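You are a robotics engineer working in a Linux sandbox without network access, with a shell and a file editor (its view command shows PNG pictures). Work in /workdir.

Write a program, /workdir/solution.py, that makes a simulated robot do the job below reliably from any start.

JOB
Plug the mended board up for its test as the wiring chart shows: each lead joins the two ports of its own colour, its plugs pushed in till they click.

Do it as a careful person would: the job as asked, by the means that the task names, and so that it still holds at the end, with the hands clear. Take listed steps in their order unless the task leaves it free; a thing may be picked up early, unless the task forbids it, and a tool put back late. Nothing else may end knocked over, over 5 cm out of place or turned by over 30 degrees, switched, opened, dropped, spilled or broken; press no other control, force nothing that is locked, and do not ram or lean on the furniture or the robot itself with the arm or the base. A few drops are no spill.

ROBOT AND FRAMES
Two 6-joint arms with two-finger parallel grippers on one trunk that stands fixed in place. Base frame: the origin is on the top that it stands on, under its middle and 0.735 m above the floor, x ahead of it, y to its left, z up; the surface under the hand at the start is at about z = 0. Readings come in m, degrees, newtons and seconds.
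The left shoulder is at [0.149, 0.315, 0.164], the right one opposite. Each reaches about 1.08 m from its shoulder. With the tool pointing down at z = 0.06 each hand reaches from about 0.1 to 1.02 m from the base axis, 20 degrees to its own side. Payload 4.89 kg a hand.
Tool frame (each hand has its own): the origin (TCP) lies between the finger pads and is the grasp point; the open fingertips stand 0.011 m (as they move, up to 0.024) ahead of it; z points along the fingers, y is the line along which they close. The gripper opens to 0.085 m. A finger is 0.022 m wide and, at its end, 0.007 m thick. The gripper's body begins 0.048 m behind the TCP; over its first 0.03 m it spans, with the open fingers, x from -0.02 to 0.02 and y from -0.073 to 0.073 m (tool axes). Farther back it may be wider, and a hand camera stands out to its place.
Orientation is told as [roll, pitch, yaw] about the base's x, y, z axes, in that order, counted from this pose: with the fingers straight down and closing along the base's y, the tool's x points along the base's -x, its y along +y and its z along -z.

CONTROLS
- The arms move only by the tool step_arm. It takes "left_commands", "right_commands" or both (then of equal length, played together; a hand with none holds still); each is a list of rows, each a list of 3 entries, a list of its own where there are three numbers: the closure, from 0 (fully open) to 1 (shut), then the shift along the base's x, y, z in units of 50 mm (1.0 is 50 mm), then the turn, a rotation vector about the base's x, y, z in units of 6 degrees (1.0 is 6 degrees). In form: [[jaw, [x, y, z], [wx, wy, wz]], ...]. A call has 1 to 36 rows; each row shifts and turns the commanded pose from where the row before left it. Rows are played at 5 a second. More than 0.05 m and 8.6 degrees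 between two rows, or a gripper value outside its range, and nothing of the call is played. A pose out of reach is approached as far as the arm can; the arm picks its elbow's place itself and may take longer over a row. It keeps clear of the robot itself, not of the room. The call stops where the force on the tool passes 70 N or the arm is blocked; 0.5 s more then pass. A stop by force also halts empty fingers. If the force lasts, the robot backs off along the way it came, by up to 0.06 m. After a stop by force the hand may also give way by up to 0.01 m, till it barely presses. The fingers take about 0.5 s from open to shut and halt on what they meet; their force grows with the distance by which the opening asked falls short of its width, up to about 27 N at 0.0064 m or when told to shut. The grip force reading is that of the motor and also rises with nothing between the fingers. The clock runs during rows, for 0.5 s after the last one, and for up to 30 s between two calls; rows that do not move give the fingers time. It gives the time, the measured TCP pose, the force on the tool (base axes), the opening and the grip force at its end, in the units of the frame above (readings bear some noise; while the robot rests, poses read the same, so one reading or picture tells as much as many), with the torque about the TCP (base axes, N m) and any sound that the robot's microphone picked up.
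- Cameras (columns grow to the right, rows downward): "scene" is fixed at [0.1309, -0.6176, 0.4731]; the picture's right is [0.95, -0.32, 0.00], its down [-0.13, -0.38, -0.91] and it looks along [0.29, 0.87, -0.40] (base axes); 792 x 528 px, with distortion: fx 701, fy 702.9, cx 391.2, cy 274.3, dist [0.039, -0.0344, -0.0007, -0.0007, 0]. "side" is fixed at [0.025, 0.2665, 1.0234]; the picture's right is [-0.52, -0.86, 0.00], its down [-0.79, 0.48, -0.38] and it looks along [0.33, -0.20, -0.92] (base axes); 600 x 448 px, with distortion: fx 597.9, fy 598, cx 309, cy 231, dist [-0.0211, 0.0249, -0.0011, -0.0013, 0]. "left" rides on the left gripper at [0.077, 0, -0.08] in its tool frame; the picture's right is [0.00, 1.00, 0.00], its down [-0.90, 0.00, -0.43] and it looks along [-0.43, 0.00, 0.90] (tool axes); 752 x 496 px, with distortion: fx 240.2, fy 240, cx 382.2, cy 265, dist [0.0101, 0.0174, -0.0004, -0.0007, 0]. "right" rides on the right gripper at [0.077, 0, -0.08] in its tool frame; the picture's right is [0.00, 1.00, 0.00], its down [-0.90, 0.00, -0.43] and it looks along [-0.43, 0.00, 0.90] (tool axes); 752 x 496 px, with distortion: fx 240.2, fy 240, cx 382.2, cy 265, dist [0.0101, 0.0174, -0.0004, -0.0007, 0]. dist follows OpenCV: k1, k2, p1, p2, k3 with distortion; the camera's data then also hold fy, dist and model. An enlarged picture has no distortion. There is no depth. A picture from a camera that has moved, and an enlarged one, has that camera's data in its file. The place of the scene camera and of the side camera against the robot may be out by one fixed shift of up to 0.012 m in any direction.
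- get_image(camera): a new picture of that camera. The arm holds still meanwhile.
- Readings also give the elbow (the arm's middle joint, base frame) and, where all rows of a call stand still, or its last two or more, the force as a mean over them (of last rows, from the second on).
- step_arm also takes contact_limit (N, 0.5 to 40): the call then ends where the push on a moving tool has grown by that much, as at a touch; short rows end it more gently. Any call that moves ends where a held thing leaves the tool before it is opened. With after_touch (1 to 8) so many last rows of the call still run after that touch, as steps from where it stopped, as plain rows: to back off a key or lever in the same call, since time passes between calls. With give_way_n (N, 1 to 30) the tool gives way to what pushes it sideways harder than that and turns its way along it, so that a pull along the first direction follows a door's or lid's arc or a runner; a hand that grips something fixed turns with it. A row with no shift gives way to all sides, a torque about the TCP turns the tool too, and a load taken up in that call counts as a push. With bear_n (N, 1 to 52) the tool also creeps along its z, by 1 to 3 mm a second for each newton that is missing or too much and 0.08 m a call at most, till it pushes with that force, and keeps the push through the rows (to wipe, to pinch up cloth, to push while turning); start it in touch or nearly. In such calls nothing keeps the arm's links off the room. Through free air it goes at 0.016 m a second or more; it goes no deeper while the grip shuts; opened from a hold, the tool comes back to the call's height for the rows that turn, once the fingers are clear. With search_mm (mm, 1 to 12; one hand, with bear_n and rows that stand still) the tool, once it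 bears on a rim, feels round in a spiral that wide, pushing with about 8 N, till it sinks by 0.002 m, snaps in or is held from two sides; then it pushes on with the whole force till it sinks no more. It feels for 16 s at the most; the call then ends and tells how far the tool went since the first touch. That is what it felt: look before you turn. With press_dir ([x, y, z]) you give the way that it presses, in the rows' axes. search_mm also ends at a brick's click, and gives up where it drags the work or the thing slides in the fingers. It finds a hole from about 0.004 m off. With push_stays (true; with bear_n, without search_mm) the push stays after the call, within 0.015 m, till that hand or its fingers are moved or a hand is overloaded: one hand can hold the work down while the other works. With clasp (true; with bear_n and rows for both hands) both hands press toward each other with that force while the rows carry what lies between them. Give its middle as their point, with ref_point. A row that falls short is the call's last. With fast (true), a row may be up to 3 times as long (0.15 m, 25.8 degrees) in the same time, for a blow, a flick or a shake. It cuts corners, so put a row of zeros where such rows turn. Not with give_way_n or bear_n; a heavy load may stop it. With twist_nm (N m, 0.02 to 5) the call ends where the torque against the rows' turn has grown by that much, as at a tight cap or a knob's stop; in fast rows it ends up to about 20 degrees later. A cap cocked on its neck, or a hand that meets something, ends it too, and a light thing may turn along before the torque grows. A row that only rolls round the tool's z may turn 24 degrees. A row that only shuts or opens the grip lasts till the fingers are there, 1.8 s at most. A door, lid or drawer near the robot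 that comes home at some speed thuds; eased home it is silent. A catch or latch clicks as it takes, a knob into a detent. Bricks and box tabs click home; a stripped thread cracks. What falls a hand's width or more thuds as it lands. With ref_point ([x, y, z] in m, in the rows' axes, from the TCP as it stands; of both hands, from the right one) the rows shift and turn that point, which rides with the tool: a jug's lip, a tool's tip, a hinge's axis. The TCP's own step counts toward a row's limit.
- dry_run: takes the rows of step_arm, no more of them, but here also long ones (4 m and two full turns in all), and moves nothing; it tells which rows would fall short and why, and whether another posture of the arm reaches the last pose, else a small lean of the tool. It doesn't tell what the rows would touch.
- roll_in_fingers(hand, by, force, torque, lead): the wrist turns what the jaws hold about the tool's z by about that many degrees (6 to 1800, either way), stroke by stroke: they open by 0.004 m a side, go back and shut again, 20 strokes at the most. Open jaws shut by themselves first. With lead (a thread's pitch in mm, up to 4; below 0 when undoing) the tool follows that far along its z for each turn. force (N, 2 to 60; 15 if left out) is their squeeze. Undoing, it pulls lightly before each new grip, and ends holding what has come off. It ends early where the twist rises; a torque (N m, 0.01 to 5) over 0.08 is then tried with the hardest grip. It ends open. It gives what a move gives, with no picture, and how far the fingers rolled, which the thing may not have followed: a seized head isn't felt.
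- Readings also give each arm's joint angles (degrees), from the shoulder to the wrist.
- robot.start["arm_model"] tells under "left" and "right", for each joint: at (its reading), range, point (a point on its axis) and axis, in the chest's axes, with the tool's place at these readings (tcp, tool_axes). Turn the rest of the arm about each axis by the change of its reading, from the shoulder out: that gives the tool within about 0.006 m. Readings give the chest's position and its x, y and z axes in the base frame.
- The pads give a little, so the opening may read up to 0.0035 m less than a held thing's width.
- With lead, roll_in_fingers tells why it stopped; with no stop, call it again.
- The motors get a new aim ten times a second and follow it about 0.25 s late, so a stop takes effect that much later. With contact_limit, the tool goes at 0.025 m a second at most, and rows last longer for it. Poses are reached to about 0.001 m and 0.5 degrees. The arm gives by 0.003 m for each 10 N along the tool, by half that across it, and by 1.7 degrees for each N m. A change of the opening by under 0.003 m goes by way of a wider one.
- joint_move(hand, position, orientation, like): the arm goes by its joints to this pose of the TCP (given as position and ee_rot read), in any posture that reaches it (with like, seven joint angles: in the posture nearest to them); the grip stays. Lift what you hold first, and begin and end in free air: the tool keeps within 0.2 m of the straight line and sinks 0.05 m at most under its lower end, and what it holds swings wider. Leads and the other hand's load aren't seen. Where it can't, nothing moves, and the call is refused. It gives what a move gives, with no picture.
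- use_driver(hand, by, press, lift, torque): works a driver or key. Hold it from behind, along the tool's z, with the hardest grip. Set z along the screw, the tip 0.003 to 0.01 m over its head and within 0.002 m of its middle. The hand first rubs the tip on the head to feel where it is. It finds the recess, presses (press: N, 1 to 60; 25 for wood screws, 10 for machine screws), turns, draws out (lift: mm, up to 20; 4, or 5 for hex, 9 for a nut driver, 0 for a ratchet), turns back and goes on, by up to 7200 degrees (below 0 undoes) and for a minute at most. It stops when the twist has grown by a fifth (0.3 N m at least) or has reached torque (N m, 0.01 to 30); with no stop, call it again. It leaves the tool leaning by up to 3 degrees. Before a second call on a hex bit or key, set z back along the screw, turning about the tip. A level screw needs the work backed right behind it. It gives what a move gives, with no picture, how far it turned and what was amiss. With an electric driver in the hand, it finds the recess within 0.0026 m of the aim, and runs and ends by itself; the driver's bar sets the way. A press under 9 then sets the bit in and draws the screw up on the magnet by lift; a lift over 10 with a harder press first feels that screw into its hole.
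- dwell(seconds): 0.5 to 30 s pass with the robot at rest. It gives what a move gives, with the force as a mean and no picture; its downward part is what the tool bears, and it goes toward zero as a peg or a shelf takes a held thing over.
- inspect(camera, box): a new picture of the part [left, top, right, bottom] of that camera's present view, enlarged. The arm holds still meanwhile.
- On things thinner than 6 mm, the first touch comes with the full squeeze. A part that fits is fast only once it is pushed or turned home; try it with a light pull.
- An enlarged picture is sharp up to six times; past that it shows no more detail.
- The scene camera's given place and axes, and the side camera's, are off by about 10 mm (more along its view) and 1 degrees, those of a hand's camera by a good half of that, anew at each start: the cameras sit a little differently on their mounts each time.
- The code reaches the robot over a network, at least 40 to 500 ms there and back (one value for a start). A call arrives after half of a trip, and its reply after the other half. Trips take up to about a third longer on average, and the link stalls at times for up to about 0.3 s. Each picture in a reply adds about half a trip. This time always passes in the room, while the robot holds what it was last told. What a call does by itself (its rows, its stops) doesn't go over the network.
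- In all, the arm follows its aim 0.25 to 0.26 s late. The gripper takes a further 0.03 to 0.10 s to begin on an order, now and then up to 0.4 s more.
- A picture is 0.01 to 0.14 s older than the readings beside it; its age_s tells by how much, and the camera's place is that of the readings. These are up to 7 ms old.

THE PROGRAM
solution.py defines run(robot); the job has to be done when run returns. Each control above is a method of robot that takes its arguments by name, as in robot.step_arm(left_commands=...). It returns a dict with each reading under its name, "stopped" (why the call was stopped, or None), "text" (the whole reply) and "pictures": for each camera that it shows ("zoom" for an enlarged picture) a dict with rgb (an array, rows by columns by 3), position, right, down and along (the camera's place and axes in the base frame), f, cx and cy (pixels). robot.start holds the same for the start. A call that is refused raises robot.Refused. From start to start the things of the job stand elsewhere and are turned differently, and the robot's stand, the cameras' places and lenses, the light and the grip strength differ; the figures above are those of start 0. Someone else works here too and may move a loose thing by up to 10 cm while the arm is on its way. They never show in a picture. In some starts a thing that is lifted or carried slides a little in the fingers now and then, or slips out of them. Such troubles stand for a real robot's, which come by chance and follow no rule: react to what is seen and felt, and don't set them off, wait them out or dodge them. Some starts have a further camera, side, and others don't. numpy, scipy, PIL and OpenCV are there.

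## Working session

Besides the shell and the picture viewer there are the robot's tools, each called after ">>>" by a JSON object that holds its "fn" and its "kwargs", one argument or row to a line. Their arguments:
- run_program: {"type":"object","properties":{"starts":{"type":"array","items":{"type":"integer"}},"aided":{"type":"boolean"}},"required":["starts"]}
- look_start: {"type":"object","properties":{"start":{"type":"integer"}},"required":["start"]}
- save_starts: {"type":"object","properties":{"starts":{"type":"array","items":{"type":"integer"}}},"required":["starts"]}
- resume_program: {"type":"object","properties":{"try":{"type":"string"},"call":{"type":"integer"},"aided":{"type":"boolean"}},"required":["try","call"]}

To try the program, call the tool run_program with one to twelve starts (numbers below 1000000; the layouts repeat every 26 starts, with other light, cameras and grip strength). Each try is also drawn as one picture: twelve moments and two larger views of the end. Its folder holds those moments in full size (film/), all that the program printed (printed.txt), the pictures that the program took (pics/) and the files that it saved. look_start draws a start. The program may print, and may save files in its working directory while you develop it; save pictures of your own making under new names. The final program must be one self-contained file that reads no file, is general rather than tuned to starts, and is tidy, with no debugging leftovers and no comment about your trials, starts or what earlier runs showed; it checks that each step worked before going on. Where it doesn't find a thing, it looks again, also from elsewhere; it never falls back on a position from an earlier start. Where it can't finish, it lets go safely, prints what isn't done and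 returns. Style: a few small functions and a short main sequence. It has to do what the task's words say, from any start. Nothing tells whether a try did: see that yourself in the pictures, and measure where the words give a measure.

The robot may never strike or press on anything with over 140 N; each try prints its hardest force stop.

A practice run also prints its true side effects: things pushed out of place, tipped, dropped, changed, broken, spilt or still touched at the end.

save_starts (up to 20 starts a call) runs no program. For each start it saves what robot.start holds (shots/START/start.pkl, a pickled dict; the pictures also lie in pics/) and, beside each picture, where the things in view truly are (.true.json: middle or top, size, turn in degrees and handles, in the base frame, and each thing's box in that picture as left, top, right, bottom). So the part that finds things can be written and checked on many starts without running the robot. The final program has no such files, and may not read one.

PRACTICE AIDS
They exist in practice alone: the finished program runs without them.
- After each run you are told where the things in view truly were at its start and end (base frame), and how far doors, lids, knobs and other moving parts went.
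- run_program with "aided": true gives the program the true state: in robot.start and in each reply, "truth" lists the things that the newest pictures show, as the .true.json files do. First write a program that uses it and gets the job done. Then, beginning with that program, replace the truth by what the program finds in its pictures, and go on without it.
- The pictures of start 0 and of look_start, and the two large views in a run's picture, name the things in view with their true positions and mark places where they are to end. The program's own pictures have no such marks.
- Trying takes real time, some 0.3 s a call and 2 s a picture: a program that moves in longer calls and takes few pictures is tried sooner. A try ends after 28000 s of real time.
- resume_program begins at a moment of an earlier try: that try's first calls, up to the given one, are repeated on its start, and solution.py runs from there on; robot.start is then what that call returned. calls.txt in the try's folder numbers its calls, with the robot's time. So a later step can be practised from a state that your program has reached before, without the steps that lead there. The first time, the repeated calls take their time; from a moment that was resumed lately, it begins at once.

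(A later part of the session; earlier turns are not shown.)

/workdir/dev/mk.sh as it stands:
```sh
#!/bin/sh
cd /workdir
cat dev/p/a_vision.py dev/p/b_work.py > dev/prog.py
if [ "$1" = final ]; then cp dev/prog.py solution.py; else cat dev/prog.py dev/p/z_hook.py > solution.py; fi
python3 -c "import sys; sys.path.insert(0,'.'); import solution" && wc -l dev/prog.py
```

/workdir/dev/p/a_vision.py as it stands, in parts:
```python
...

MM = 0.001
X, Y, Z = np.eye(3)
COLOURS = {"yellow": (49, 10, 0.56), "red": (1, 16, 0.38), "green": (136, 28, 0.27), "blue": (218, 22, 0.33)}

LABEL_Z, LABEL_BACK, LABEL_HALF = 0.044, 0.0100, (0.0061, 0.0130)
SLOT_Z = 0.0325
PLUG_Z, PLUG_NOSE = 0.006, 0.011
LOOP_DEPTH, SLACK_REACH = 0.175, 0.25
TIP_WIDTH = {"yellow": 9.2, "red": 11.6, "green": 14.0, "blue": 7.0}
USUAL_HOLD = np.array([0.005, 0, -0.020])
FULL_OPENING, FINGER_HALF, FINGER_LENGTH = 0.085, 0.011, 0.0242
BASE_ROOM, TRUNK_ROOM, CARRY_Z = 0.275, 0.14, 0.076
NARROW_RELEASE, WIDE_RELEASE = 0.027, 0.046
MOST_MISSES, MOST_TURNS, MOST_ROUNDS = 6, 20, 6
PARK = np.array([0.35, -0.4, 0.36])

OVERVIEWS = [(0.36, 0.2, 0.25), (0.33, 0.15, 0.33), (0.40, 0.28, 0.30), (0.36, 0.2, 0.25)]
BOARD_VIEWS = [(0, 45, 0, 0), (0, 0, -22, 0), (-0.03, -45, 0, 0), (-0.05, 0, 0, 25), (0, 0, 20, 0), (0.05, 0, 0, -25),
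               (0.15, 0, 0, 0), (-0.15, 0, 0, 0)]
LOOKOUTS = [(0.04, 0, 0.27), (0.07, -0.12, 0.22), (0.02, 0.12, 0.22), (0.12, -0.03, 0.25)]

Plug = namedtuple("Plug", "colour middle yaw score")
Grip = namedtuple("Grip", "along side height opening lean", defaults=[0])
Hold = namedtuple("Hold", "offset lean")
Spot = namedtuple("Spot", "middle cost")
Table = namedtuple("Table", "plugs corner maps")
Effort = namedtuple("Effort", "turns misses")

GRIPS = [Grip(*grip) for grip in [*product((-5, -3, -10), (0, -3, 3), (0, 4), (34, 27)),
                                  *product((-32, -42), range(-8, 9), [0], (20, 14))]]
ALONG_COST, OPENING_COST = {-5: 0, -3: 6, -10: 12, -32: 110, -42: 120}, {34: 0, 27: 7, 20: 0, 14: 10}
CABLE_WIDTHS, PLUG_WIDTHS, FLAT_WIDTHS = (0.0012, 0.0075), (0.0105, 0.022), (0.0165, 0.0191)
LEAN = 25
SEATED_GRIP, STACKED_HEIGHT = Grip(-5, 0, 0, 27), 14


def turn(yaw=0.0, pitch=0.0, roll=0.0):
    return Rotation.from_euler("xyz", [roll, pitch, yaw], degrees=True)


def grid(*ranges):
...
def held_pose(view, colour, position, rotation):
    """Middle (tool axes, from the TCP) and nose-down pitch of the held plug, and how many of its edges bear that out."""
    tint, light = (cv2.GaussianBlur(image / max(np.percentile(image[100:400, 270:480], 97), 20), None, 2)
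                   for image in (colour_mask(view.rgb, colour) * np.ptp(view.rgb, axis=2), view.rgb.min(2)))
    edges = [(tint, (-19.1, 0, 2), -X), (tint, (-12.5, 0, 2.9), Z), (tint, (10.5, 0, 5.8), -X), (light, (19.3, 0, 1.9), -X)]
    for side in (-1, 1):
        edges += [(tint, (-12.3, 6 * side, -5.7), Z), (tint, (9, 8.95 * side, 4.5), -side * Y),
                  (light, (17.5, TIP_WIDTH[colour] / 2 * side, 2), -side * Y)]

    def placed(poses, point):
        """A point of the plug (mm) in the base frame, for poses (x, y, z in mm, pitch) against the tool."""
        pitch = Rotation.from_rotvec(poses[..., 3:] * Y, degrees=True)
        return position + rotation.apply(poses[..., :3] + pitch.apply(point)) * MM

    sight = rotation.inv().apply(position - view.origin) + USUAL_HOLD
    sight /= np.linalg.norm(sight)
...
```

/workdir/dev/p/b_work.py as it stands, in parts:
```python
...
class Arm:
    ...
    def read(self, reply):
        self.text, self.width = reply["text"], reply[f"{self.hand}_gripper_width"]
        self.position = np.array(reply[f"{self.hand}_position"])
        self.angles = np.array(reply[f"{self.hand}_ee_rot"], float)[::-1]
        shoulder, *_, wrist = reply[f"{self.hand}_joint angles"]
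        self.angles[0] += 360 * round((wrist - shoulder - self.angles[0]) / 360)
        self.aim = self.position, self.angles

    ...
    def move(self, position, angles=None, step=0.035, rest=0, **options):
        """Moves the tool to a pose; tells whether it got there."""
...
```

```bash
cd /workdir && cat dev/p/b_work.py
```

```text
def plug_stands_out(view, port):
    """How far the rear of the plug in this port stands out from where it is when home; None if no plug is seen."""
    tint = colour_mask(view.rgb, port.colour) * np.ptp(view.rgb, axis=2)
    tint = cv2.GaussianBlur(tint / max(np.percentile(tint, 99), 20), None, 2)
    corners = port.seat + turn(port.yaw).apply(grid([-11.5], [-7, -6, 6, 7], [-5.8])) * MM
    shift, rise = steepest_rise(view, tint, corners - 3 * MM * port.inward, port.inward, 7 * MM)
    body = view.sample(tint, port.seat + turn(port.yaw).apply(grid([-10, -7, -4], [-6, 0, 6], [6])) * MM)
    return None if np.median(body) < 0.3 else 3 * MM - shift if rise > 0.01 else 0.0


# ---------------------------------------------------------------- the arm

class Arm:
    """One arm. Its angles are the tool's yaw (not wrapped), pitch and roll; `aim` is the pose last commanded."""

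    def __init__(self, robot, hand):
        self.robot, self.hand = robot, hand
        self.base = np.array(robot.start["arm_model"][hand]["point"][0])
        self.jaw, self.mount, self.wide, self.heard_pop = 0.0, np.zeros(6), None, False
        self.read(robot.start)

    def read(self, reply):
        self.text, self.width = reply["text"], reply[f"{self.hand}_gripper_width"]
        self.position = np.array(reply[f"{self.hand}_position"])
        self.angles = np.array(reply[f"{self.hand}_ee_rot"], float)[::-1]
        shoulder, *_, wrist = reply[f"{self.hand}_joint angles"]
        self.angles[0] += 360 * round((wrist - shoulder - self.angles[0]) / 360)
        self.aim = self.position, self.angles

    def play(self, rows, **options):
        reply = self.robot.step_arm(**{f"{self.hand}_commands": rows}, **options)
        self.read(reply)
        self.heard_pop |= "pop" in self.text
        return not reply["stopped"] and "out of reach" not in self.text

    def off_base(self, points, least=BASE_ROOM):
        """The points, pushed outward where they are too near the arm's own base."""
        outward = (points - self.base) * (X + Y)
        return points + outward * np.maximum(least / apart(points, self.base) - 1, 0)[..., None]

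    def rows_to(self, position, angles, step, spin=7):
        """Rows from the aim to a pose, on a straight line that bends round the arm's base."""
        def shifts(count):
            least = np.linspace(*np.minimum(apart([start, position], self.base), BASE_ROOM), count + 1)
            return np.diff(self.off_base(np.linspace(start, position, count + 1), least), axis=0)

        start, old = self.aim
        count = 1 + int(max(20 * np.linalg.norm(shifts(20), axis=1).max() / step, np.linalg.norm(angles - old) / spin))
        turns = Rotation.from_euler("xyz", np.linspace(old, angles, count + 1)[:, ::-1], degrees=True)
        spins = (turns[1:] * turns[:-1].inv()).as_rotvec(degrees=True)
        return [[self.jaw, list(shift / 0.05), list(spin / 6)] for shift, spin in zip(shifts(count), spins)]

    def still(self, count):
        return [[self.jaw, [0, 0, 0], [0, 0, 0]]] * count

    def move(self, position, angles=None, step=0.035, rest=0, **options):
        """Moves the tool to a pose; tells whether it got there."""
        goal = np.array(position, float), np.array(self.aim[1] if angles is None else angles, float)
        rows = self.rows_to(*goal, step) + self.still(rest)
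        arrived = all(self.play(rows[first:first + 36], **options) for first in range(0, len(rows), 36))
        if arrived and np.linalg.norm(self.position - goal[0]) < 8 * MM:
            self.aim = goal
        return self.aim is goal

    def lift(self, height):
        return self.move(self.aim[0] + max(height - self.aim[0][2], 0) * Z, step=0.02)

    def lower(self, position):
        """Goes slowly to a place, and eases off if it touches something on the way."""
        if not self.move(position, step=0.003, contact_limit=6):
            self.move(self.position + MM * Z)

    def open_to(self, width):
        self.jaw = 1 - width / FULL_OPENING
        return self.move(*self.aim, rest=2)

    def shut(self):
        """Shuts the fingers slowly, as they may wedge on a cable."""
        rows = [[1 - width / FULL_OPENING, [0, 0, 0], [0, 0, 0]] for width in np.arange(self.width, 0, -0.0035)[1:7]]
        self.jaw = 1
        self.play(rows + self.still(1))

    def reaches(self, position, angles):
        rows = self.rows_to(position, angles, 0.1, 20)
        return "every row is in reach" in self.robot.dry_run(**{f"{self.hand}_commands": rows})["text"]

    def holds(self, least=1.2 * MM, most=FULL_OPENING):
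        return self.jaw == 1 and "left the tool" not in self.text and least < self.width < most

    def look(self):
        view = View(self.robot.get_image(camera=self.hand)["pictures"][self.hand], self.mount)
        self.wide = view, self.position, turn(*self.angles)
        return view

    def look_at(self, point, zoom):
        """An enlarged picture round a point; the last wide picture tells where in the view that lies."""
        view, position, rotation = self.wide
        pixel = view.project(position + (rotation * turn(*self.angles).inv()).apply(point - self.position))
        size = np.array(view.rgb.shape[1::-1])
        half = size / zoom / 2
        middle = np.clip(pixel, half, size - half)
        box = np.r_[middle - half, middle + half].round().astype(int).tolist()
        return View(self.robot.inspect(camera=self.hand, box=box)["pictures"]["zoom"], self.mount)


# ---------------------------------------------------------------- the board and the table before it

class Port:
    """`seat` is where the middle of a plug is when it is home, `front` a place on the table just before that."""

    def __init__(self, colour, label, yaw):
        self.colour, self.yaw, self.inward, self.plugged = colour, yaw, turn(yaw).apply(X), False
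        self.seat = np.r_[label[:2], SLOT_Z] - (LABEL_BACK + PLUG_NOSE) * self.inward
        self.front = np.r_[self.seat[:2], PLUG_Z] - 0.04 * self.inward


class Board:
    """The row of ports, the inner ones first. A place is its depth before the ports and its side from their middle."""

    def __init__(self, colours, labels):
        along = labels[-1] - labels[0]
        self.yaw = np.degrees(np.arctan2(-along[0], along[1]))
        self.origin = labels.mean(0) * (X + Y) - turn(self.yaw).apply(LABEL_BACK * X)
        self.ports = sorted((Port(colour, label, self.yaw) for colour, label in zip(colours, labels)),
                            key=lambda port: apart(port.seat, self.origin))

    def point(self, depth, side, z):
        return self.origin + turn(self.yaw).apply([-depth, side, z])

    def place(self, points):
        return (turn(-self.yaw).apply(points - self.origin)[..., :2] * [-1, 1]).T

    def free_ports(self, colour):
        return [port for port in self.ports if port.colour == colour and not port.plugged]

    def before(self, ports, points, reach, margin):
        """Whether the points lie in the strip of the table before these ports."""
        (depth, side), sides = self.place(points), [self.place(port.seat)[1] for port in ports]
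        return (depth < reach + margin) & (min(sides) - margin < side) & (side < max(sides) + margin)

    def under_lead(self, colour, points, margin):
        """Whether the points lie where this colour's lead comes to lie, or too near its ports for the fingers."""
        ports = [port for port in self.ports if port.colour == colour]
        return self.before(ports, points, LOOP_DEPTH, margin) | self.before(ports, points, 0.04, 0.038)

    def blocks(self, points):
        """Whether the points lie over the board or over a seated plug."""
        return np.any([self.place(points)[0] < MM]
                      + [self.before([port], points, 0.022, 0.01) for port in self.ports if port.plugged], 0)


def find_board(arm):
    """Finds the ports, and from views of them on all sides the camera's true mount; None if that fails."""
    for overview in OVERVIEWS:
        arm.move(overview, (0, 0, 0), rest=2)
        views = [arm.look()]
        row = find_label_row(views[0])
        if row is None:
            continue
        middle = np.mean([place for _, place in row], 0) - LABEL_BACK * X
        for side, *angles in BOARD_VIEWS:
            arm.move(middle + side * Y + turn(*angles).apply([0.005, 0, 0.11]), angles, rest=2)
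            views.append(arm.look())
        if found := calibrate(views, row):
            arm.mount, labels = found
            return Board([colour for colour, _ in row], labels)
    return None


def survey(arm, board, first):
    """The loose plugs and a map of each colour on the table. Looks from further places while a plug is missing."""
    corner = np.array([0.0, board.origin[1] - 0.45])
    size, seen, maps = (int(board.origin[0] / MM), 900), [], None
    for lookout in np.roll(LOOKOUTS, -first, axis=0):
        arm.move(arm.off_base(board.point(*lookout)), (0, 10, 0), rest=2)
        view, plugs = arm.look(), []
        maps = maps or colour_maps(view, corner, (size[0] - 10, size[1]))
        seen += find_plugs(view, [colour for colour in COLOURS if board.free_ports(colour)], corner, (size[0] + 20, size[1]))
        for plug in sorted(seen, key=lambda plug: -plug.score):
            same = [other for other in plugs if other.colour == plug.colour]
            if (board.place(plug.middle)[0] > 0.011 and len(same) < len(board.free_ports(plug.colour))
                    and all(apart(plug.middle, other.middle) > 0.016 for other in same)):
                plugs.append(plug)
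        if sum(plug.score > 0.9 for plug in plugs) == sum(not port.plugged for port in board.ports):
            break
    return Table(plugs, corner, maps)


def colour_maps(view, corner, size):
    top = view.from_above(corner, size, 4 * MM)
    return {colour: colour_mask(top, colour) for colour in COLOURS}


# ---------------------------------------------------------------- what to do next

def earlier(colour):
    return list(COLOURS)[:list(COLOURS).index(colour)]


def partners(table, plug):
    return [other for other in table.plugs if other.colour == plug.colour and other is not plug]


def tangled(table, plug):
    """Whether the plug's lead crosses another lead or itself."""
    own = [plug] + partners(table, plug)
    _, parts = cv2.connectedComponents(cv2.dilate(np.max(list(table.maps.values()), 0).astype(np.uint8), np.ones((4, 4))))
    numbers = map_coordinates(parts, np.array([(end.middle[:2] - table.corner) / MM for end in own]).T, order=0)
    leads = {colour: (np.isin(parts, numbers[numbers > 0]) * mask).astype(np.uint8) for colour, mask in table.maps.items()}

    def reaches_into(a, b):
        outline = cv2.fillConvexPoly(0 * a, cv2.convexHull(cv2.findNonZero(b)), 1) if b.any() else b
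        return (a * cv2.erode(outline, np.ones((11, 11)))).sum() > 30

    tails = [end.middle - np.linspace(0, 0.09, 19)[:, None] * turn(end.yaw).apply(X) for end in own]
    return (any(reaches_into(leads[a], leads[b]) for a, b in permutations(COLOURS, 2) if plug.colour in (a, b))
            or any(apart(tails[0][:, None], tail).min() < 0.008 for tail in tails[1:]))


def best_spot(arm, board, table, colour, cost):
    """The place for a plug that is in easy reach, out of the other leads' way, and the best by `cost`."""
    spots = np.array([board.point(*place, PLUG_Z) for place in grid(np.arange(4, 28) / 100, np.arange(-30, 31) / 100)])
    others = cv2.GaussianBlur(np.max([table.maps[other] for other in COLOURS if other != colour], 0), None, 16)
    bad = [apart(spots, arm.base) < BASE_ROOM + 0.015, apart(spots, np.zeros(2)) < TRUNK_ROOM]
    bad += [apart(spots, plug.middle) < 0.05 for plug in table.plugs if plug.colour != colour]
    bad += [board.under_lead(other, spots, 0.04) for other in COLOURS
            if other in earlier(colour) or other != colour and len(board.free_ports(other)) < 2]
    for port in board.ports:
        if port.colour == colour:
            bad += [apart(spots, port.seat) > SLACK_REACH] * 3 if port.plugged else [board.before([port], spots, 0.07, 0.05)]
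    costs = np.sum(bad, 0) + cost(spots, lambda at: sample(others, (at[:, :2] - table.corner) / MM))
    return Spot(spots[costs.argmin()], costs.min())


def parking_spot(arm, board, table, plug):
    """A place near by with room behind it for the lead, on the plug's own side of its partner, which may follow half way."""
    def cost(spots, crowding):
        total = apart(spots, plug.middle) + sum(crowding(spots - back * X) for back in (0, 0.05, 0.1))
        total += sum(crowding((spots + plug.middle) / 2 - back * X) for back in (0, 0.08)) / 2
        for partner in partners(table, plug):
            gap = np.min([np.sign(plug.middle - partner.middle)[1] * (at - partner.middle)[:, 1]
                          for at in (spots, (spots + plug.middle) / 2)], 0)
            total += (gap < 0.02) + np.maximum(0.07 - gap, 0) + 2 * (apart(spots, partner.middle) < 0.05)
            total += 0.5 * (abs(spots - partner.middle)[:, 1] > 0.13)
        return total

    return best_spot(arm, board, table, plug.colour, cost)


def landing_spot(arm, board, table, colour, goal):
    """A place for the free plug of a hoisted lead, with a clear strip from there to the held plug's goal."""
    def cost(spots, crowding):
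        return (4 * np.maximum(abs(apart(spots, goal) - 0.23) - 0.02, 0) + 2 * np.maximum((spots - goal)[:, 0], 0)
                - 0.3 * abs(spots - goal)[:, 1] + 2 * crowding(spots)
                + sum(crowding(spots + share * (goal - spots)) for share in (0.15, 0.3, 0.5, 0.7)))

    return best_spot(arm, board, table, colour, cost)


def stuck_port(board, table, effort):
    """The plugged port of a lead whose other plug isn't seen or can't be taken, if there is one."""
    for port in board.ports:
        if port.plugged and board.free_ports(port.colour) and effort.turns[port.colour] < MOST_TURNS and (
                len(effort.misses[port.colour]) >= MOST_MISSES or all(plug.colour != port.colour for plug in table.plugs)):
            return port
    return None


def next_step(arm, board, table, effort):
    """The plug to take next with its port, or with None if it is only to be moved aside; None if nothing can be done."""
    def urgency(plug):
        return len(effort.misses[plug.colour]) // MOST_MISSES, len(board.free_ports(plug.colour)), len(earlier(plug.colour))

    def movable(plug):
        return effort.turns[plug.colour] < MOST_TURNS / 2 and len(effort.misses[plug.colour]) < MOST_MISSES

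    if port := stuck_port(board, table, effort):
        return Plug(port.colour, port.seat, port.yaw, 1), port
    todo = [plug for plug in table.plugs if effort.turns[plug.colour] < MOST_TURNS]
    if not todo:
        return None
    ports = board.free_ports(min(todo, key=urgency).colour)
    plug, port = min((plug for plug in todo if plug.colour == ports[0].colour),
                     key=lambda plug: abs(plug.middle - ports[0].seat)[1]), ports[0]
    in_way = [other for other in todo if len(ports) == 2 and movable(other) and any(
        board.free_ports(colour) and board.under_lead(colour, other.middle, 0.018) for colour in earlier(other.colour))]
    awkward = [other for other in partners(table, plug) if movable(other) and not tangled(table, plug)
               and (board.before([port], other.middle, 0.07, 0.035) or apart(other.middle, arm.base) < BASE_ROOM)]
    if in_way or awkward:
        port, plug = None, min(in_way or awkward, key=lambda plug: (
            -len(earlier(plug.colour)), parking_spot(arm, board, table, plug).cost))
    own = [plug] + partners(table, plug)
    return own[len(effort.misses[plug.colour]) // 2 % len(own)], port


# ---------------------------------------------------------------- handling a plug

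def choose_grip(view, board, plug, misses):
    """The grip, on the plug or else on its cable, whose fingers come down clearest, and unlike those that missed.

    After every other miss the grip leans, which suits a plug whose cable holds its tail up.
    """
    def places(points):
        return laid_out(points, np.array([[70, 70, plug.yaw]]))[0]

    corner = plug.middle[:2] - 0.07
    maps = colour_maps(view, corner, (140, 140))
    body = places(np.array([[-15, -11.5], [-15, 11.5], [13, 11.5], [13, -11.5]]))[:, ::-1].round().astype(np.int32)
    things = cv2.fillConvexPoly(np.max(list(maps.values()), 0), body, 0)
    thick = cv2.dilate(cv2.erode(things, np.ones((9, 9))), np.ones((15, 15)))

    def cost(grip):
        plan = grid(range(-12, 13), np.arange(-grip.opening / 2 - 14, grip.opening / 2 + 15))
        plan = plan[abs(plan[:, 1]) > 5.5]
        high, low, pads = (places(points + grip[:2]) for points in (
            plan, plan[abs(plan[:, 1]) < grip.opening / 2 + 8], grid(range(-4, 5, 2), [-1, 0, 1])))
        blocked = board.blocks(np.c_[corner + high * MM, np.zeros(len(high))])
        return (ALONG_COST[grip.along] + abs(grip.side) + OPENING_COST[grip.opening] + 8 * grip.height
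                + 300 * (1 - sample(maps[plug.colour], pads).mean()) + sample(things, low).sum() * (0.25 if grip.height else 1)
                + 2 * sample(thick, low).sum() + 0.1 * sample(thick, high).sum() + 5 * blocked.sum()
                + 30 * sum((grip.along == other.along) + (grip[:4] == other[:4]) for other in misses if other))

    return min(GRIPS, key=cost)._replace(lean=LEAN * (len(misses) % 2))


def choose_pose(arm, plug, grip):
    """The tool's pose for a grip if the arm reaches that, else one that leans, turns the long way round or is askew."""
    for skew, spin, lean in product((0, 25, -25), (0, -np.copysign(360, plug.yaw)), (grip.lean, LEAN - grip.lean, -LEAN)):
        angles = np.array([plug.yaw + spin + skew, lean, 0])
        pads = plug.middle + turn(plug.yaw).apply([grip.along, grip.side, grip.height - 4.7]) * MM
        edge = np.sign(lean) * FINGER_HALF * X
        position = pads + turn(angles[0]).apply(edge / 2) + turn(*angles).apply(FINGER_LENGTH * Z - edge)
        if abs(angles[0]) < 250 and arm.reaches(position, angles) and arm.reaches(position + 0.05 * Z, angles):
            return position, angles
    return None


def grasp(arm, plug, grip):
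    """Comes down round a plug or its cable and shuts the fingers; gives the hold, or None with the hand empty and clear."""
    pose = choose_pose(arm, plug, grip)
    if pose is None:
        return None
    position, angles = pose
    arm.jaw = 1 - grip.opening * MM / FULL_OPENING
    if arm.move(position + 0.04 * Z, angles):
        arm.lower(position)
    if np.linalg.norm(arm.position - position) < 0.008:
        arm.shut()
        offset = np.maximum(turn(*arm.angles).inv().apply(plug.middle - arm.position) * (X + Z), [-1, 0, -FINGER_LENGTH])
        if arm.holds(*(CABLE_WIDTHS if grip.along < -PLUG_NOSE / MM else PLUG_WIDTHS)):
            return Hold(offset, angles[1])
    return let_go(arm, grip.opening * MM)


def let_go(arm, opening):
    arm.open_to(opening)
    arm.move(arm.aim[0] + 0.05 * Z, step=0.02)


def roll_over(arm, way):
    """Lets go of a plug that stands on its narrow side or edge, and rolls it flat under the shut fingertips."""
    position, (yaw, *_) = arm.aim
    sideways, over = way * turn(yaw).apply(Y), position * (X + Y) + (FINGER_LENGTH + 0.024) * Z
    let_go(arm, NARROW_RELEASE)
    arm.open_to(0)
    if arm.move(over - 2 * MM * sideways, (yaw, 0, 0), step=0.01):
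        arm.play(arm.still(6) + arm.rows_to(over + 0.022 * sideways, arm.aim[1], 2 * MM) + arm.still(6), bear_n=4)
    arm.lift(CARRY_Z)


def take(arm, board, table, plug, misses):
    """Looks at a loose plug from near by and picks it up; gives the hold, or None with the hand empty."""
    arm.move(arm.off_base(plug.middle + [0.06, 0, 0.104]), (0, 0, 0), rest=2)
    view = arm.look_at(plug.middle, 2.4)
    seen = [other for other in find_plugs(view, [plug.colour], plug.middle[:2] - 0.06, (120, 120))
            if apart(other.middle, plug.middle) < 0.015]
    grip = seen and choose_grip(view, board, seen[0], misses)
    misses.append(grip)
    may_hide_another = len(table.plugs) < sum(not port.plugged for port in board.ports)
    hold = grip and (may_hide_another and grasp(arm, seen[0], grip._replace(height=STACKED_HEIGHT))
                     or grasp(arm, seen[0], grip))
    if hold and not arm.holds(*FLAT_WIDTHS) and arm.holds(*PLUG_WIDTHS) and len(misses) % 3:
        return roll_over(arm, (-1) ** len(misses))
    if hold and not (arm.lift(CARRY_Z) and arm.holds()):
        return let_go(arm, WIDE_RELEASE)
    return hold


def unplug(arm, port, out=0):
    """Pulls the plug out of a port; gives the hold, or None with the hand empty."""
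    arm.move(port.seat + 0.085 * Z, (port.yaw, 0, 0))
    hold = grasp(arm, Plug(port.colour, port.seat - out * port.inward, port.yaw, 1), SEATED_GRIP)
    if not hold:
        return None
    port.plugged = False
    if not (arm.move(arm.aim[0] - 0.02 * port.inward, step=0.005) and arm.holds()):
        return let_go(arm, NARROW_RELEASE)
    arm.heard_pop = False
    return hold


def carry(arm, hold, middle, yaw, **options):
    """Brings the held plug, level, to a place; tells whether it got there and is still held."""
    angles = np.clip(yaw, -100, 100), hold.lean, 0
    position = middle - turn(*angles).apply(hold.offset)
    return arm.holds() and arm.move(position, angles, 0.02, **options) and arm.holds()


def hoist(arm, hold, landing, goal):
    """Lifts the whole lead clear of all others and trails it down again, its free plug first, at `landing`."""
    way = (goal - landing) * (X + Y)
    yaw = np.degrees(np.arctan2(way[1], way[0]))
    arm.move(arm.off_base(arm.aim[0] * (X + Y) - turn(arm.aim[1][0]).apply(0.03 * X)) + 0.39 * Z, step=0.02)
    return all(carry(arm, hold, arm.off_base(landing + share * way) + height * Z, yaw, rest=rest)
               for share, height, rest in ((0.15, 0.36, 6), (0.2, 0.29, 0), (0.75, 0.19, 0), (1, 0.05, 0)))


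def lay_down(arm, hold, spot, yaw=0):
    """Lays the held plug down at the spot, or as near to it as the hand gets."""
    hold = hold._replace(lean=np.clip(hold.lean, 0, LEAN))
    arm.move(np.maximum(arm.aim[0], [-1, -1, CARRY_Z]), (arm.aim[1][0], hold.lean, 0), step=0.02)
    carry(arm, hold, spot + 0.04 * Z, yaw)
    if arm.holds():
        arm.lower(arm.aim[0] * (X + Y) + (PLUG_Z + MM - turn(*arm.angles).apply(hold.offset)[2]) * Z)
    let_go(arm, WIDE_RELEASE)


def fits_port(arm, hold):
    """Whether the plug is held so that it can be pushed home without the fingers meeting the port."""
    edge = turn(0, hold.lean).apply(np.array([[FINGER_HALF, 0, -FINGER_LENGTH], [FINGER_HALF, 0, -0.006]]) - hold.offset)
    return arm.holds(*FLAT_WIDTHS) and -20 < hold.lean < 32 and -0.003 < edge[:, 0].max() < PLUG_NOSE - MM


def measure_hold(arm, colour):
    """The hold as the camera sees it, with the lean that leaves the plug a little nose-up; None if it isn't made out."""
    rotation = turn(*arm.angles)
    view = arm.look_at(arm.position + rotation.apply([0.004, 0, -0.018]), 4)
    offset, pitch, edges = held_pose(view, colour, arm.position, rotation)
    return Hold(offset, -pitch - 2) if edges >= 7 else None


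def plug_in(arm, hold, port):
    """Lines the held plug up with the port and feels it in till it clicks. Gives the hold if it didn't go in."""
    for _ in range(3):
        if not carry(arm, hold, port.seat - 0.02 * port.inward, port.yaw, rest=1):
            break
        measured = measure_hold(arm, port.colour)
        hold = measured or hold
        if not (measured and fits_port(arm, hold) and carry(arm, hold, port.seat - 0.0115 * port.inward, port.yaw, rest=1)):
            break
        arm.play(arm.still(3), bear_n=16, search_mm=5, press_dir=list(port.inward))
        short = (port.seat - arm.position - turn(*arm.angles).apply(hold.offset)) @ port.inward
        if "snap" in arm.text and short < 2.5 * MM:
            port.plugged = True
            return let_go(arm, NARROW_RELEASE)
    else:
        carry(arm, hold, port.seat - 0.02 * port.inward, port.yaw)
    return hold


# ---------------------------------------------------------------- the job

def deliver(arm, board, table, plug, hold, port, effort):
    """Puts the held plug into its port, or aside if it has none; if it doesn't go in, lays it down for a new grip."""
    goal = port.front if port else parking_spot(arm, board, table, plug).middle
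    hoisted = len(board.free_ports(plug.colour)) == 2 and (
        len(effort.misses[plug.colour]) > 2 or not partners(table, plug) or tangled(table, plug))
    if hoisted:
        hoist(arm, hold, landing_spot(arm, board, table, plug.colour, goal).middle, goal)
    if port and fits_port(arm, hold) and carry(arm, hold, goal + 0.05 * Z, port.yaw):
        hold = plug_in(arm, hold, port)
    if hold:
        lay_down(arm, hold, goal, arm.aim[1][0] if hoisted and not port else 0)


def check_ports(arm, board):
    """Looks at each port from above and seats anew a plug that stands out; tells whether all plugs were home."""
    arm.heard_pop, home = False, []
    for port in sorted(board.ports, key=lambda port: port.seat[1]):
        arm.move(port.seat + 0.04 * port.inward + 0.085 * Z, (port.yaw, 0, 0), rest=2)
        out = plug_stands_out(arm.look_at(port.seat, 4), port)
        port.plugged = out is not None and out < 0.9 * MM
        home.append(port.plugged)
        hold = out is not None and not port.plugged and unplug(arm, port, out)
        if hold and (hold := plug_in(arm, hold, port)):
            lay_down(arm, hold, port.front)
    return all(home)


def plug_up(arm, board, effort):
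    """Plugs in one plug after another, moving aside those that lie in the way, till a plug is heard to come out."""
    while not arm.heard_pop and not all(port.plugged for port in board.ports):
        table = survey(arm, board, sum(map(len, effort.misses.values())))
        step = next_step(arm, board, table, effort)
        if step is None:
            return
        plug, port = step
        effort.turns[plug.colour] += 1
        hold = unplug(arm, port) if port and port.plugged else take(arm, board, table, plug, effort.misses[plug.colour])
        if hold:
            deliver(arm, board, table, plug, hold, port, effort)
            if port is None or port.plugged:
                effort.misses[plug.colour].clear()


def do_job(arm, other):
    """Gives the colours of the leads that aren't plugged in at both ends."""
    other.lift(PARK[2])
    other.move(PARK)
    board, effort = find_board(arm), Effort(Counter(), defaultdict(list))
    if board is None:
        print("The ports weren't found.")
        return list(COLOURS)
    for _ in range(MOST_ROUNDS):
        plug_up(arm, board, effort)
        if check_ports(arm, board):
            break
    arm.move(board.point(*LOOKOUTS[0]), (0, 0, 0))
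    return [colour for colour in COLOURS if board.free_ports(colour)]


def run(robot):
    arm = Arm(robot, "left")
    try:
        undone = do_job(arm, Arm(robot, "right"))
    except robot.Refused as refusal:
        if arm.holds():
            arm.lower(arm.position * (X + Y) + (FINGER_LENGTH + 2 * MM) * Z)
        let_go(arm, NARROW_RELEASE)
        print(f"Not done: the leads aren't all plugged in and checked, as the robot refused a call: {refusal}")
        return
    print(f"Not done: not plugged in at both ends: {', '.join(undone)}." if undone else "All four leads are plugged in.")
```

```bash
cd /workdir && cat dev/p/z_hook.py && cat dev/sum.py && ls runs | tail -20
```

```text
# ================= development hook (not part of the final program)
import pickle, time as _time, traceback
np.set_printoptions(suppress=True, linewidth=200, precision=4)
RESUME = False
SHOTS, STATE = [], {"truth": None, "t": 0}
def log(*a): print(*a, file=open('log.txt', 'a'))
def _tp(colour=None):
    return [(t['name'][0], t['centre'], t['yaw'] + 90, t['tilt']) for t in STATE['truth'] or [] if t['name'].endswith(' plug') and (colour is None or t['name'].startswith(colour))]
def _near(colour, p):
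    c = _tp(colour)
    return min(c, key=lambda t: np.linalg.norm(np.array(t[1]) - p)) if c else None
class _Robot:
    def __init__(s, r): s.r = r; s.start = r.start; s.Refused = r.Refused; s.n = 0
    def __getattr__(s, k):
        f = getattr(s.r, k)
        def g(**kw):
            o = f(**kw)
            if k in ('get_image', 'inspect'):
                STATE['truth'] = o.get('truth'); STATE['pic'] = list(o['pictures'].values())[0]
            if k == 'step_arm':
                h = 'left' if 'left_commands' in kw else 'right'; STATE['t'] = o['time_s']
                ex = [l[:110] for l in o['text'].split('\n') if not l.startswith(('left_', 'right_', 'chest', 'time_s', 'truth')) and 'joints allow' not in l]
                log('    mv', o['time_s'], h[0], len(kw[h + '_commands']), np.array(o[h + '_position']), o[h + '_ee_rot'][::-1], o[h + '_gripper_width'], o[h + '_contact_force'], *ex)
            return o
        return g
def _wrap(name, show):
    f = globals()[name]
    def g(*a, **k):
        t = _time.process_time(); o = f(*a, **k); log(f"{name} t={STATE['t']}", show(o, *a), f"[{_time.process_time() - t:.1f}s]"); return o
    globals()[name] = g
def _shot(f):
    def g(arm, *a):
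        v = f(arm, *a); import sys
        p = dict(v.picture); p['rgb'] = cv2.imencode('.png', p['rgb'])[1]
        p.update(tag=sys._getframe(1).f_code.co_name, truth=STATE['truth'], tcp=arm.position, rot=turn(*arm.angles).as_matrix(), width=arm.width, mount=arm.mount, t=STATE['t'], cam='left')
        SHOTS.append(p); log(f"  shot {len(SHOTS) - 1} {p['tag']}"); return v
    return g
Arm.look, Arm.look_at = _shot(Arm.look), _shot(Arm.look_at)
def _p(p): return f"{p.colour[0]}({p.middle[0]:.3f},{p.middle[1]:.3f},{p.yaw:.0f}|{p.score:.2f})"
def _board(o, *a):
    if o: STATE['board'] = o; return f"{o.origin} {o.yaw:.2f} mount {a[0].mount}"
_wrap('find_board', _board)
_wrap('survey', lambda o, *a: ' '.join(map(_p, o.plugs)))
_wrap('next_step', lambda o, *a: o and f"{_p(o[0])} -> {o[1] and o[1].seat}")
_wrap('choose_grip', lambda o, v, b, p, f: f"{_p(p)} {tuple(o)} true {_near(p.colour, p.middle)}")
_wrap('choose_pose', lambda o, *a: o)
_wrap('take', lambda o, *a: o)
_wrap('unplug', lambda o, *a: o)
_wrap('lay_down', lambda o, a, h, s, *y: s)
_wrap('hoist', lambda o, a, h, l, g: f'{o} {l} {g}')
_wrap('roll_over', lambda o, a, w: f'{w}')
_wrap('held_pose', lambda o, v, c, p, r: f"{(o[0] * 1000).round(1)} {o[1]:.1f} n={o[2]} true {(t := _near(c, p)) and ((r.inv().apply(t[1] - p) * 1000).round(1), t[2:])}")
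_wrap('plug_in', lambda o, a, h, p: f"{'OK' if p.plugged else 'FAILED'} {o}")
_wrap('plug_stands_out', lambda o, v, p: f"{p.colour} {o and round(o * 1000, 1)} seat {p.seat} true {_near(p.colour, p.seat)}")
if RESUME:
    _fb = find_board
    def find_board(arm):
        b = _fb(arm); check_ports(arm, b); return b
_run = run
def run(robot):
    try: _run(_Robot(robot))
    except Exception: log(traceback.format_exc()); print(traceback.format_exc()[-600:])
    b = STATE.get('board')
    pickle.dump(SHOTS, open('shots.pkl', 'wb'))
    if b: pickle.dump([(p.colour, p.seat, p.yaw) for p in b.ports], open('ports.pkl', 'wb'))
import sys,re,glob
for d in sorted(sum([glob.glob(f'runs/{a}*') for a in sys.argv[1:]],[]),key=lambda d:(d[:8],int(d.split('start')[1]))):
    try: L=open(d+'/log.txt').read().split('\n')
    except Exception: print(d,'no log'); continue
    o='';
    for l in L:
        if l.startswith('next_step'):
            m=re.search(r't=(\S+) (\w)\(.*-> (\w+|\[)',l)
            o+=' '+(m[2].upper() if m[3]=='[' else m[2]) if m else ' NONE'
        if l.startswith('choose_grip'):
            g=eval(re.search(r'\) (\(.*?\)) true',l)[1])
            if g[0]!=-5 or g[2] or g[3]!=34: o+=f"({g[0]},{g[2]},{g[3]})"
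        if l.startswith('choose_pose'):
            if ' None' in l: o+='[nopose]'
            else:
                a=[float(x) for x in re.findall(r'array\(\[(.*?)\]',l)[1].split(',')]
                if a[1]: o+=f'[lean{a[1]:.0f}]'
                if abs(a[0])>120: o+=f'[yaw{a[0]:.0f}]'
        if l.startswith('take') and 'Hold' not in l: o+='!miss@'+re.search(r't=(\d+)',l)[1]
        if l.startswith('unplug'): o+='[unplug]' if 'Hold' in l else '[unplug!]'
        if l.startswith('hoist'): o+='^' if 'True' in l else '^!'
        if l.startswith('roll_over'): o+='!roll'+('+' if l.split()[2]=='1' else '-')
        if 'leant' in l: o+='!!LEANT'
        if 'passed its limit' in l: o+='!!FORCE'
        if l.startswith('held_pose'):
            n=int(re.search(r'n=(\d+)',l)[1]); p=float(re.search(r'\] (\S+) n=',l)[1])
            o+='.' if n>=8 and abs(p)<6 else f'<n{n},p{p:.0f}>'
        if l.startswith('plug_in') and 'FAILED' in l: o+='!fail@'+re.search(r't=(\d+)',l)[1]
        if l.startswith('plug_stands_out'):
            v=l.split()[3]; o+=' '+v if v=='None' or abs(float(v))>.8 else '+'
        if 'left the tool' in l: o+='!DROP'
        if 'out of reach' in l: o+='!reach'
        if 'pop' in l: o+='!pop'
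        if 'thud' in l: o+='!thud'
        if l.startswith('    mv') and 'stopped' in l and 'snap' not in l and 'left the tool' not in l: o+='!stop' if 'first touch' not in l else '!nosnap'
        if 'Traceback' in l: o+=' CRASH'
    print(d[5:],o)
025_start0
026_start51
027_start12
027_start4
028_start27
028_start28
028_start31
028_start34
028_start36
028_start39
028_start41
028_start77
029_start40
029_start41
029_start46
029_start50
029_start51
029_start55
029_start59
029_start63
```

```bash
cd /workdir && cp dev/p/a_vision.py dev/p/a_vision_v5.py && cp dev/p/b_work.py dev/p/b_work_v5.py && python3 - <<'EOF'
p='dev/p/a_vision.py'
s=open(p).read()
a=s.index('MM = 0.001'); b=s.index('def turn(')
new='''MM = 0.001
X, Y, Z = np.eye(3)

# Each lead's hue, the spread of that hue and its least saturation, in the order in which the leads are plugged in.
COLOURS = {"yellow": (49, 10, 0.56), "red": (1, 16, 0.38), "green": (136, 28, 0.27), "blue": (218, 22, 0.33)}

# Sizes of a port (the white label on its top, its slot), of a plug and of a lead.
LABEL_Z, LABEL_BACK, LABEL_HALF, SLOT_Z = 0.044, 0.0100, (0.0061, 0.0130), 0.0325
PLUG_Z, PLUG_NOSE = 0.006, 0.011
TIP_WIDTH_MM = {"yellow": 9.2, "red": 11.6, "green": 14.0, "blue": 7.0}
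LOOP_DEPTH, SLACK_REACH = 0.175, 0.25

# The hand, and its opening when shut on a cable, on a plug, and on a plug that lies flat.
FULL_OPENING, FINGER_HALF, FINGER_LENGTH = 0.085, 0.011, 0.0242
CABLE_WIDTHS, PLUG_WIDTHS, FLAT_WIDTHS = (0.0012, 0.0075), (0.0105, 0.022), (0.0165, 0.0191)
NARROW_RELEASE, WIDE_RELEASE = 0.027, 0.046
USUAL_HOLD, LEAN = np.array([0.005, 0, -0.020]), 25
BASE_ROOM, TRUNK_ROOM, CARRY_Z = 0.275, 0.14, 0.076
IDLE_HAND = np.array([0.35, -0.4, 0.36])

# Where the hand goes to look: for the board (base frame), at it (side, yaw, pitch, roll), for plugs (board frame).
OVERVIEWS = [(0.36, 0.2, 0.25), (0.33, 0.15, 0.33), (0.40, 0.28, 0.30), (0.36, 0.2, 0.25)]
BOARD_VIEWS = [(0, 45, 0, 0), (0, 0, -22, 0), (-0.03, -45, 0, 0), (-0.05, 0, 0, 25), (0, 0, 20, 0), (0.05, 0, 0, -25),
               (0.15, 0, 0, 0), (-0.15, 0, 0, 0)]
LOOKOUTS = [(0.04, 0, 0.27), (0.07, -0.12, 0.22), (0.02, 0.12, 0.22), (0.12, -0.03, 0.25)]

# How many grips in a row may miss and how often a lead is taken at most, and how often all ports are checked.
MOST_MISSES, MOST_TURNS, MOST_ROUNDS = 6, 20, 6

Plug = namedtuple("Plug", "colour middle yaw score")
Grip = namedtuple("Grip", "along side height opening lean", defaults=[0])
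Hold = namedtuple("Hold", "offset lean")
Spot = namedtuple("Spot", "middle cost")
Table = namedtuple("Table", "plugs corner maps")
Effort = namedtuple("Effort", "turns misses")

# Grips in mm from a plug's middle, on its body or on the cable behind it, and how little each kind is liked.
GRIPS = [Grip(*grip) for grip in [*product((-5, -3, -10), (0, -3, 3), (0, 4), (34, 27)),
                                  *product((-32, -42), range(-8, 9), [0], (20, 14))]]
ALONG_COST, OPENING_COST = {-5: 0, -3: 6, -10: 12, -32: 110, -42: 120}, {34: 0, 27: 7, 20: 0, 14: 10}
SEATED_GRIP, STACKED_HEIGHT = Grip(-5, 0, 0, 27), 14


'''
s=s[:a]+new+s[b:]
s=s.replace('TIP_WIDTH[colour]','TIP_WIDTH_MM[colour]')
open(p,'w').write(s)
p='dev/p/b_work.py'
s=open(p).read()
s=s.replace('PARK[2]','IDLE_HAND[2]').replace('move(PARK)','move(IDLE_HAND)')
open(p,'w').write(s)
EOF
dev/mk.sh && awk 'length>120{print FILENAME": "FNR": "length}' dev/prog.py; python3 -m pyflakes dev/prog.py 2>&1 | head
```

```text
818 dev/prog.py
dev/prog.py: 128: 122
dev/prog.py: 165: 121
dev/prog.py: 248: 123
dev/prog.py: 254: 121
dev/prog.py: 257: 124
dev/prog.py: 464: 125
dev/prog.py: 493: 122
dev/prog.py: 495: 123
dev/prog.py: 516: 125
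dev/prog.py: 522: 125
dev/prog.py: 550: 123
dev/prog.py: 556: 121
dev/prog.py: 558: 124
dev/prog.py: 605: 127
dev/prog.py: 614: 122
dev/prog.py: 625: 124
dev/prog.py: 635: 121
dev/prog.py: 716: 121
dev/prog.py: 721: 121
dev/prog.py: 735: 124
dev/prog.py: 818: 121
python3.13: No module named pyflakes
```

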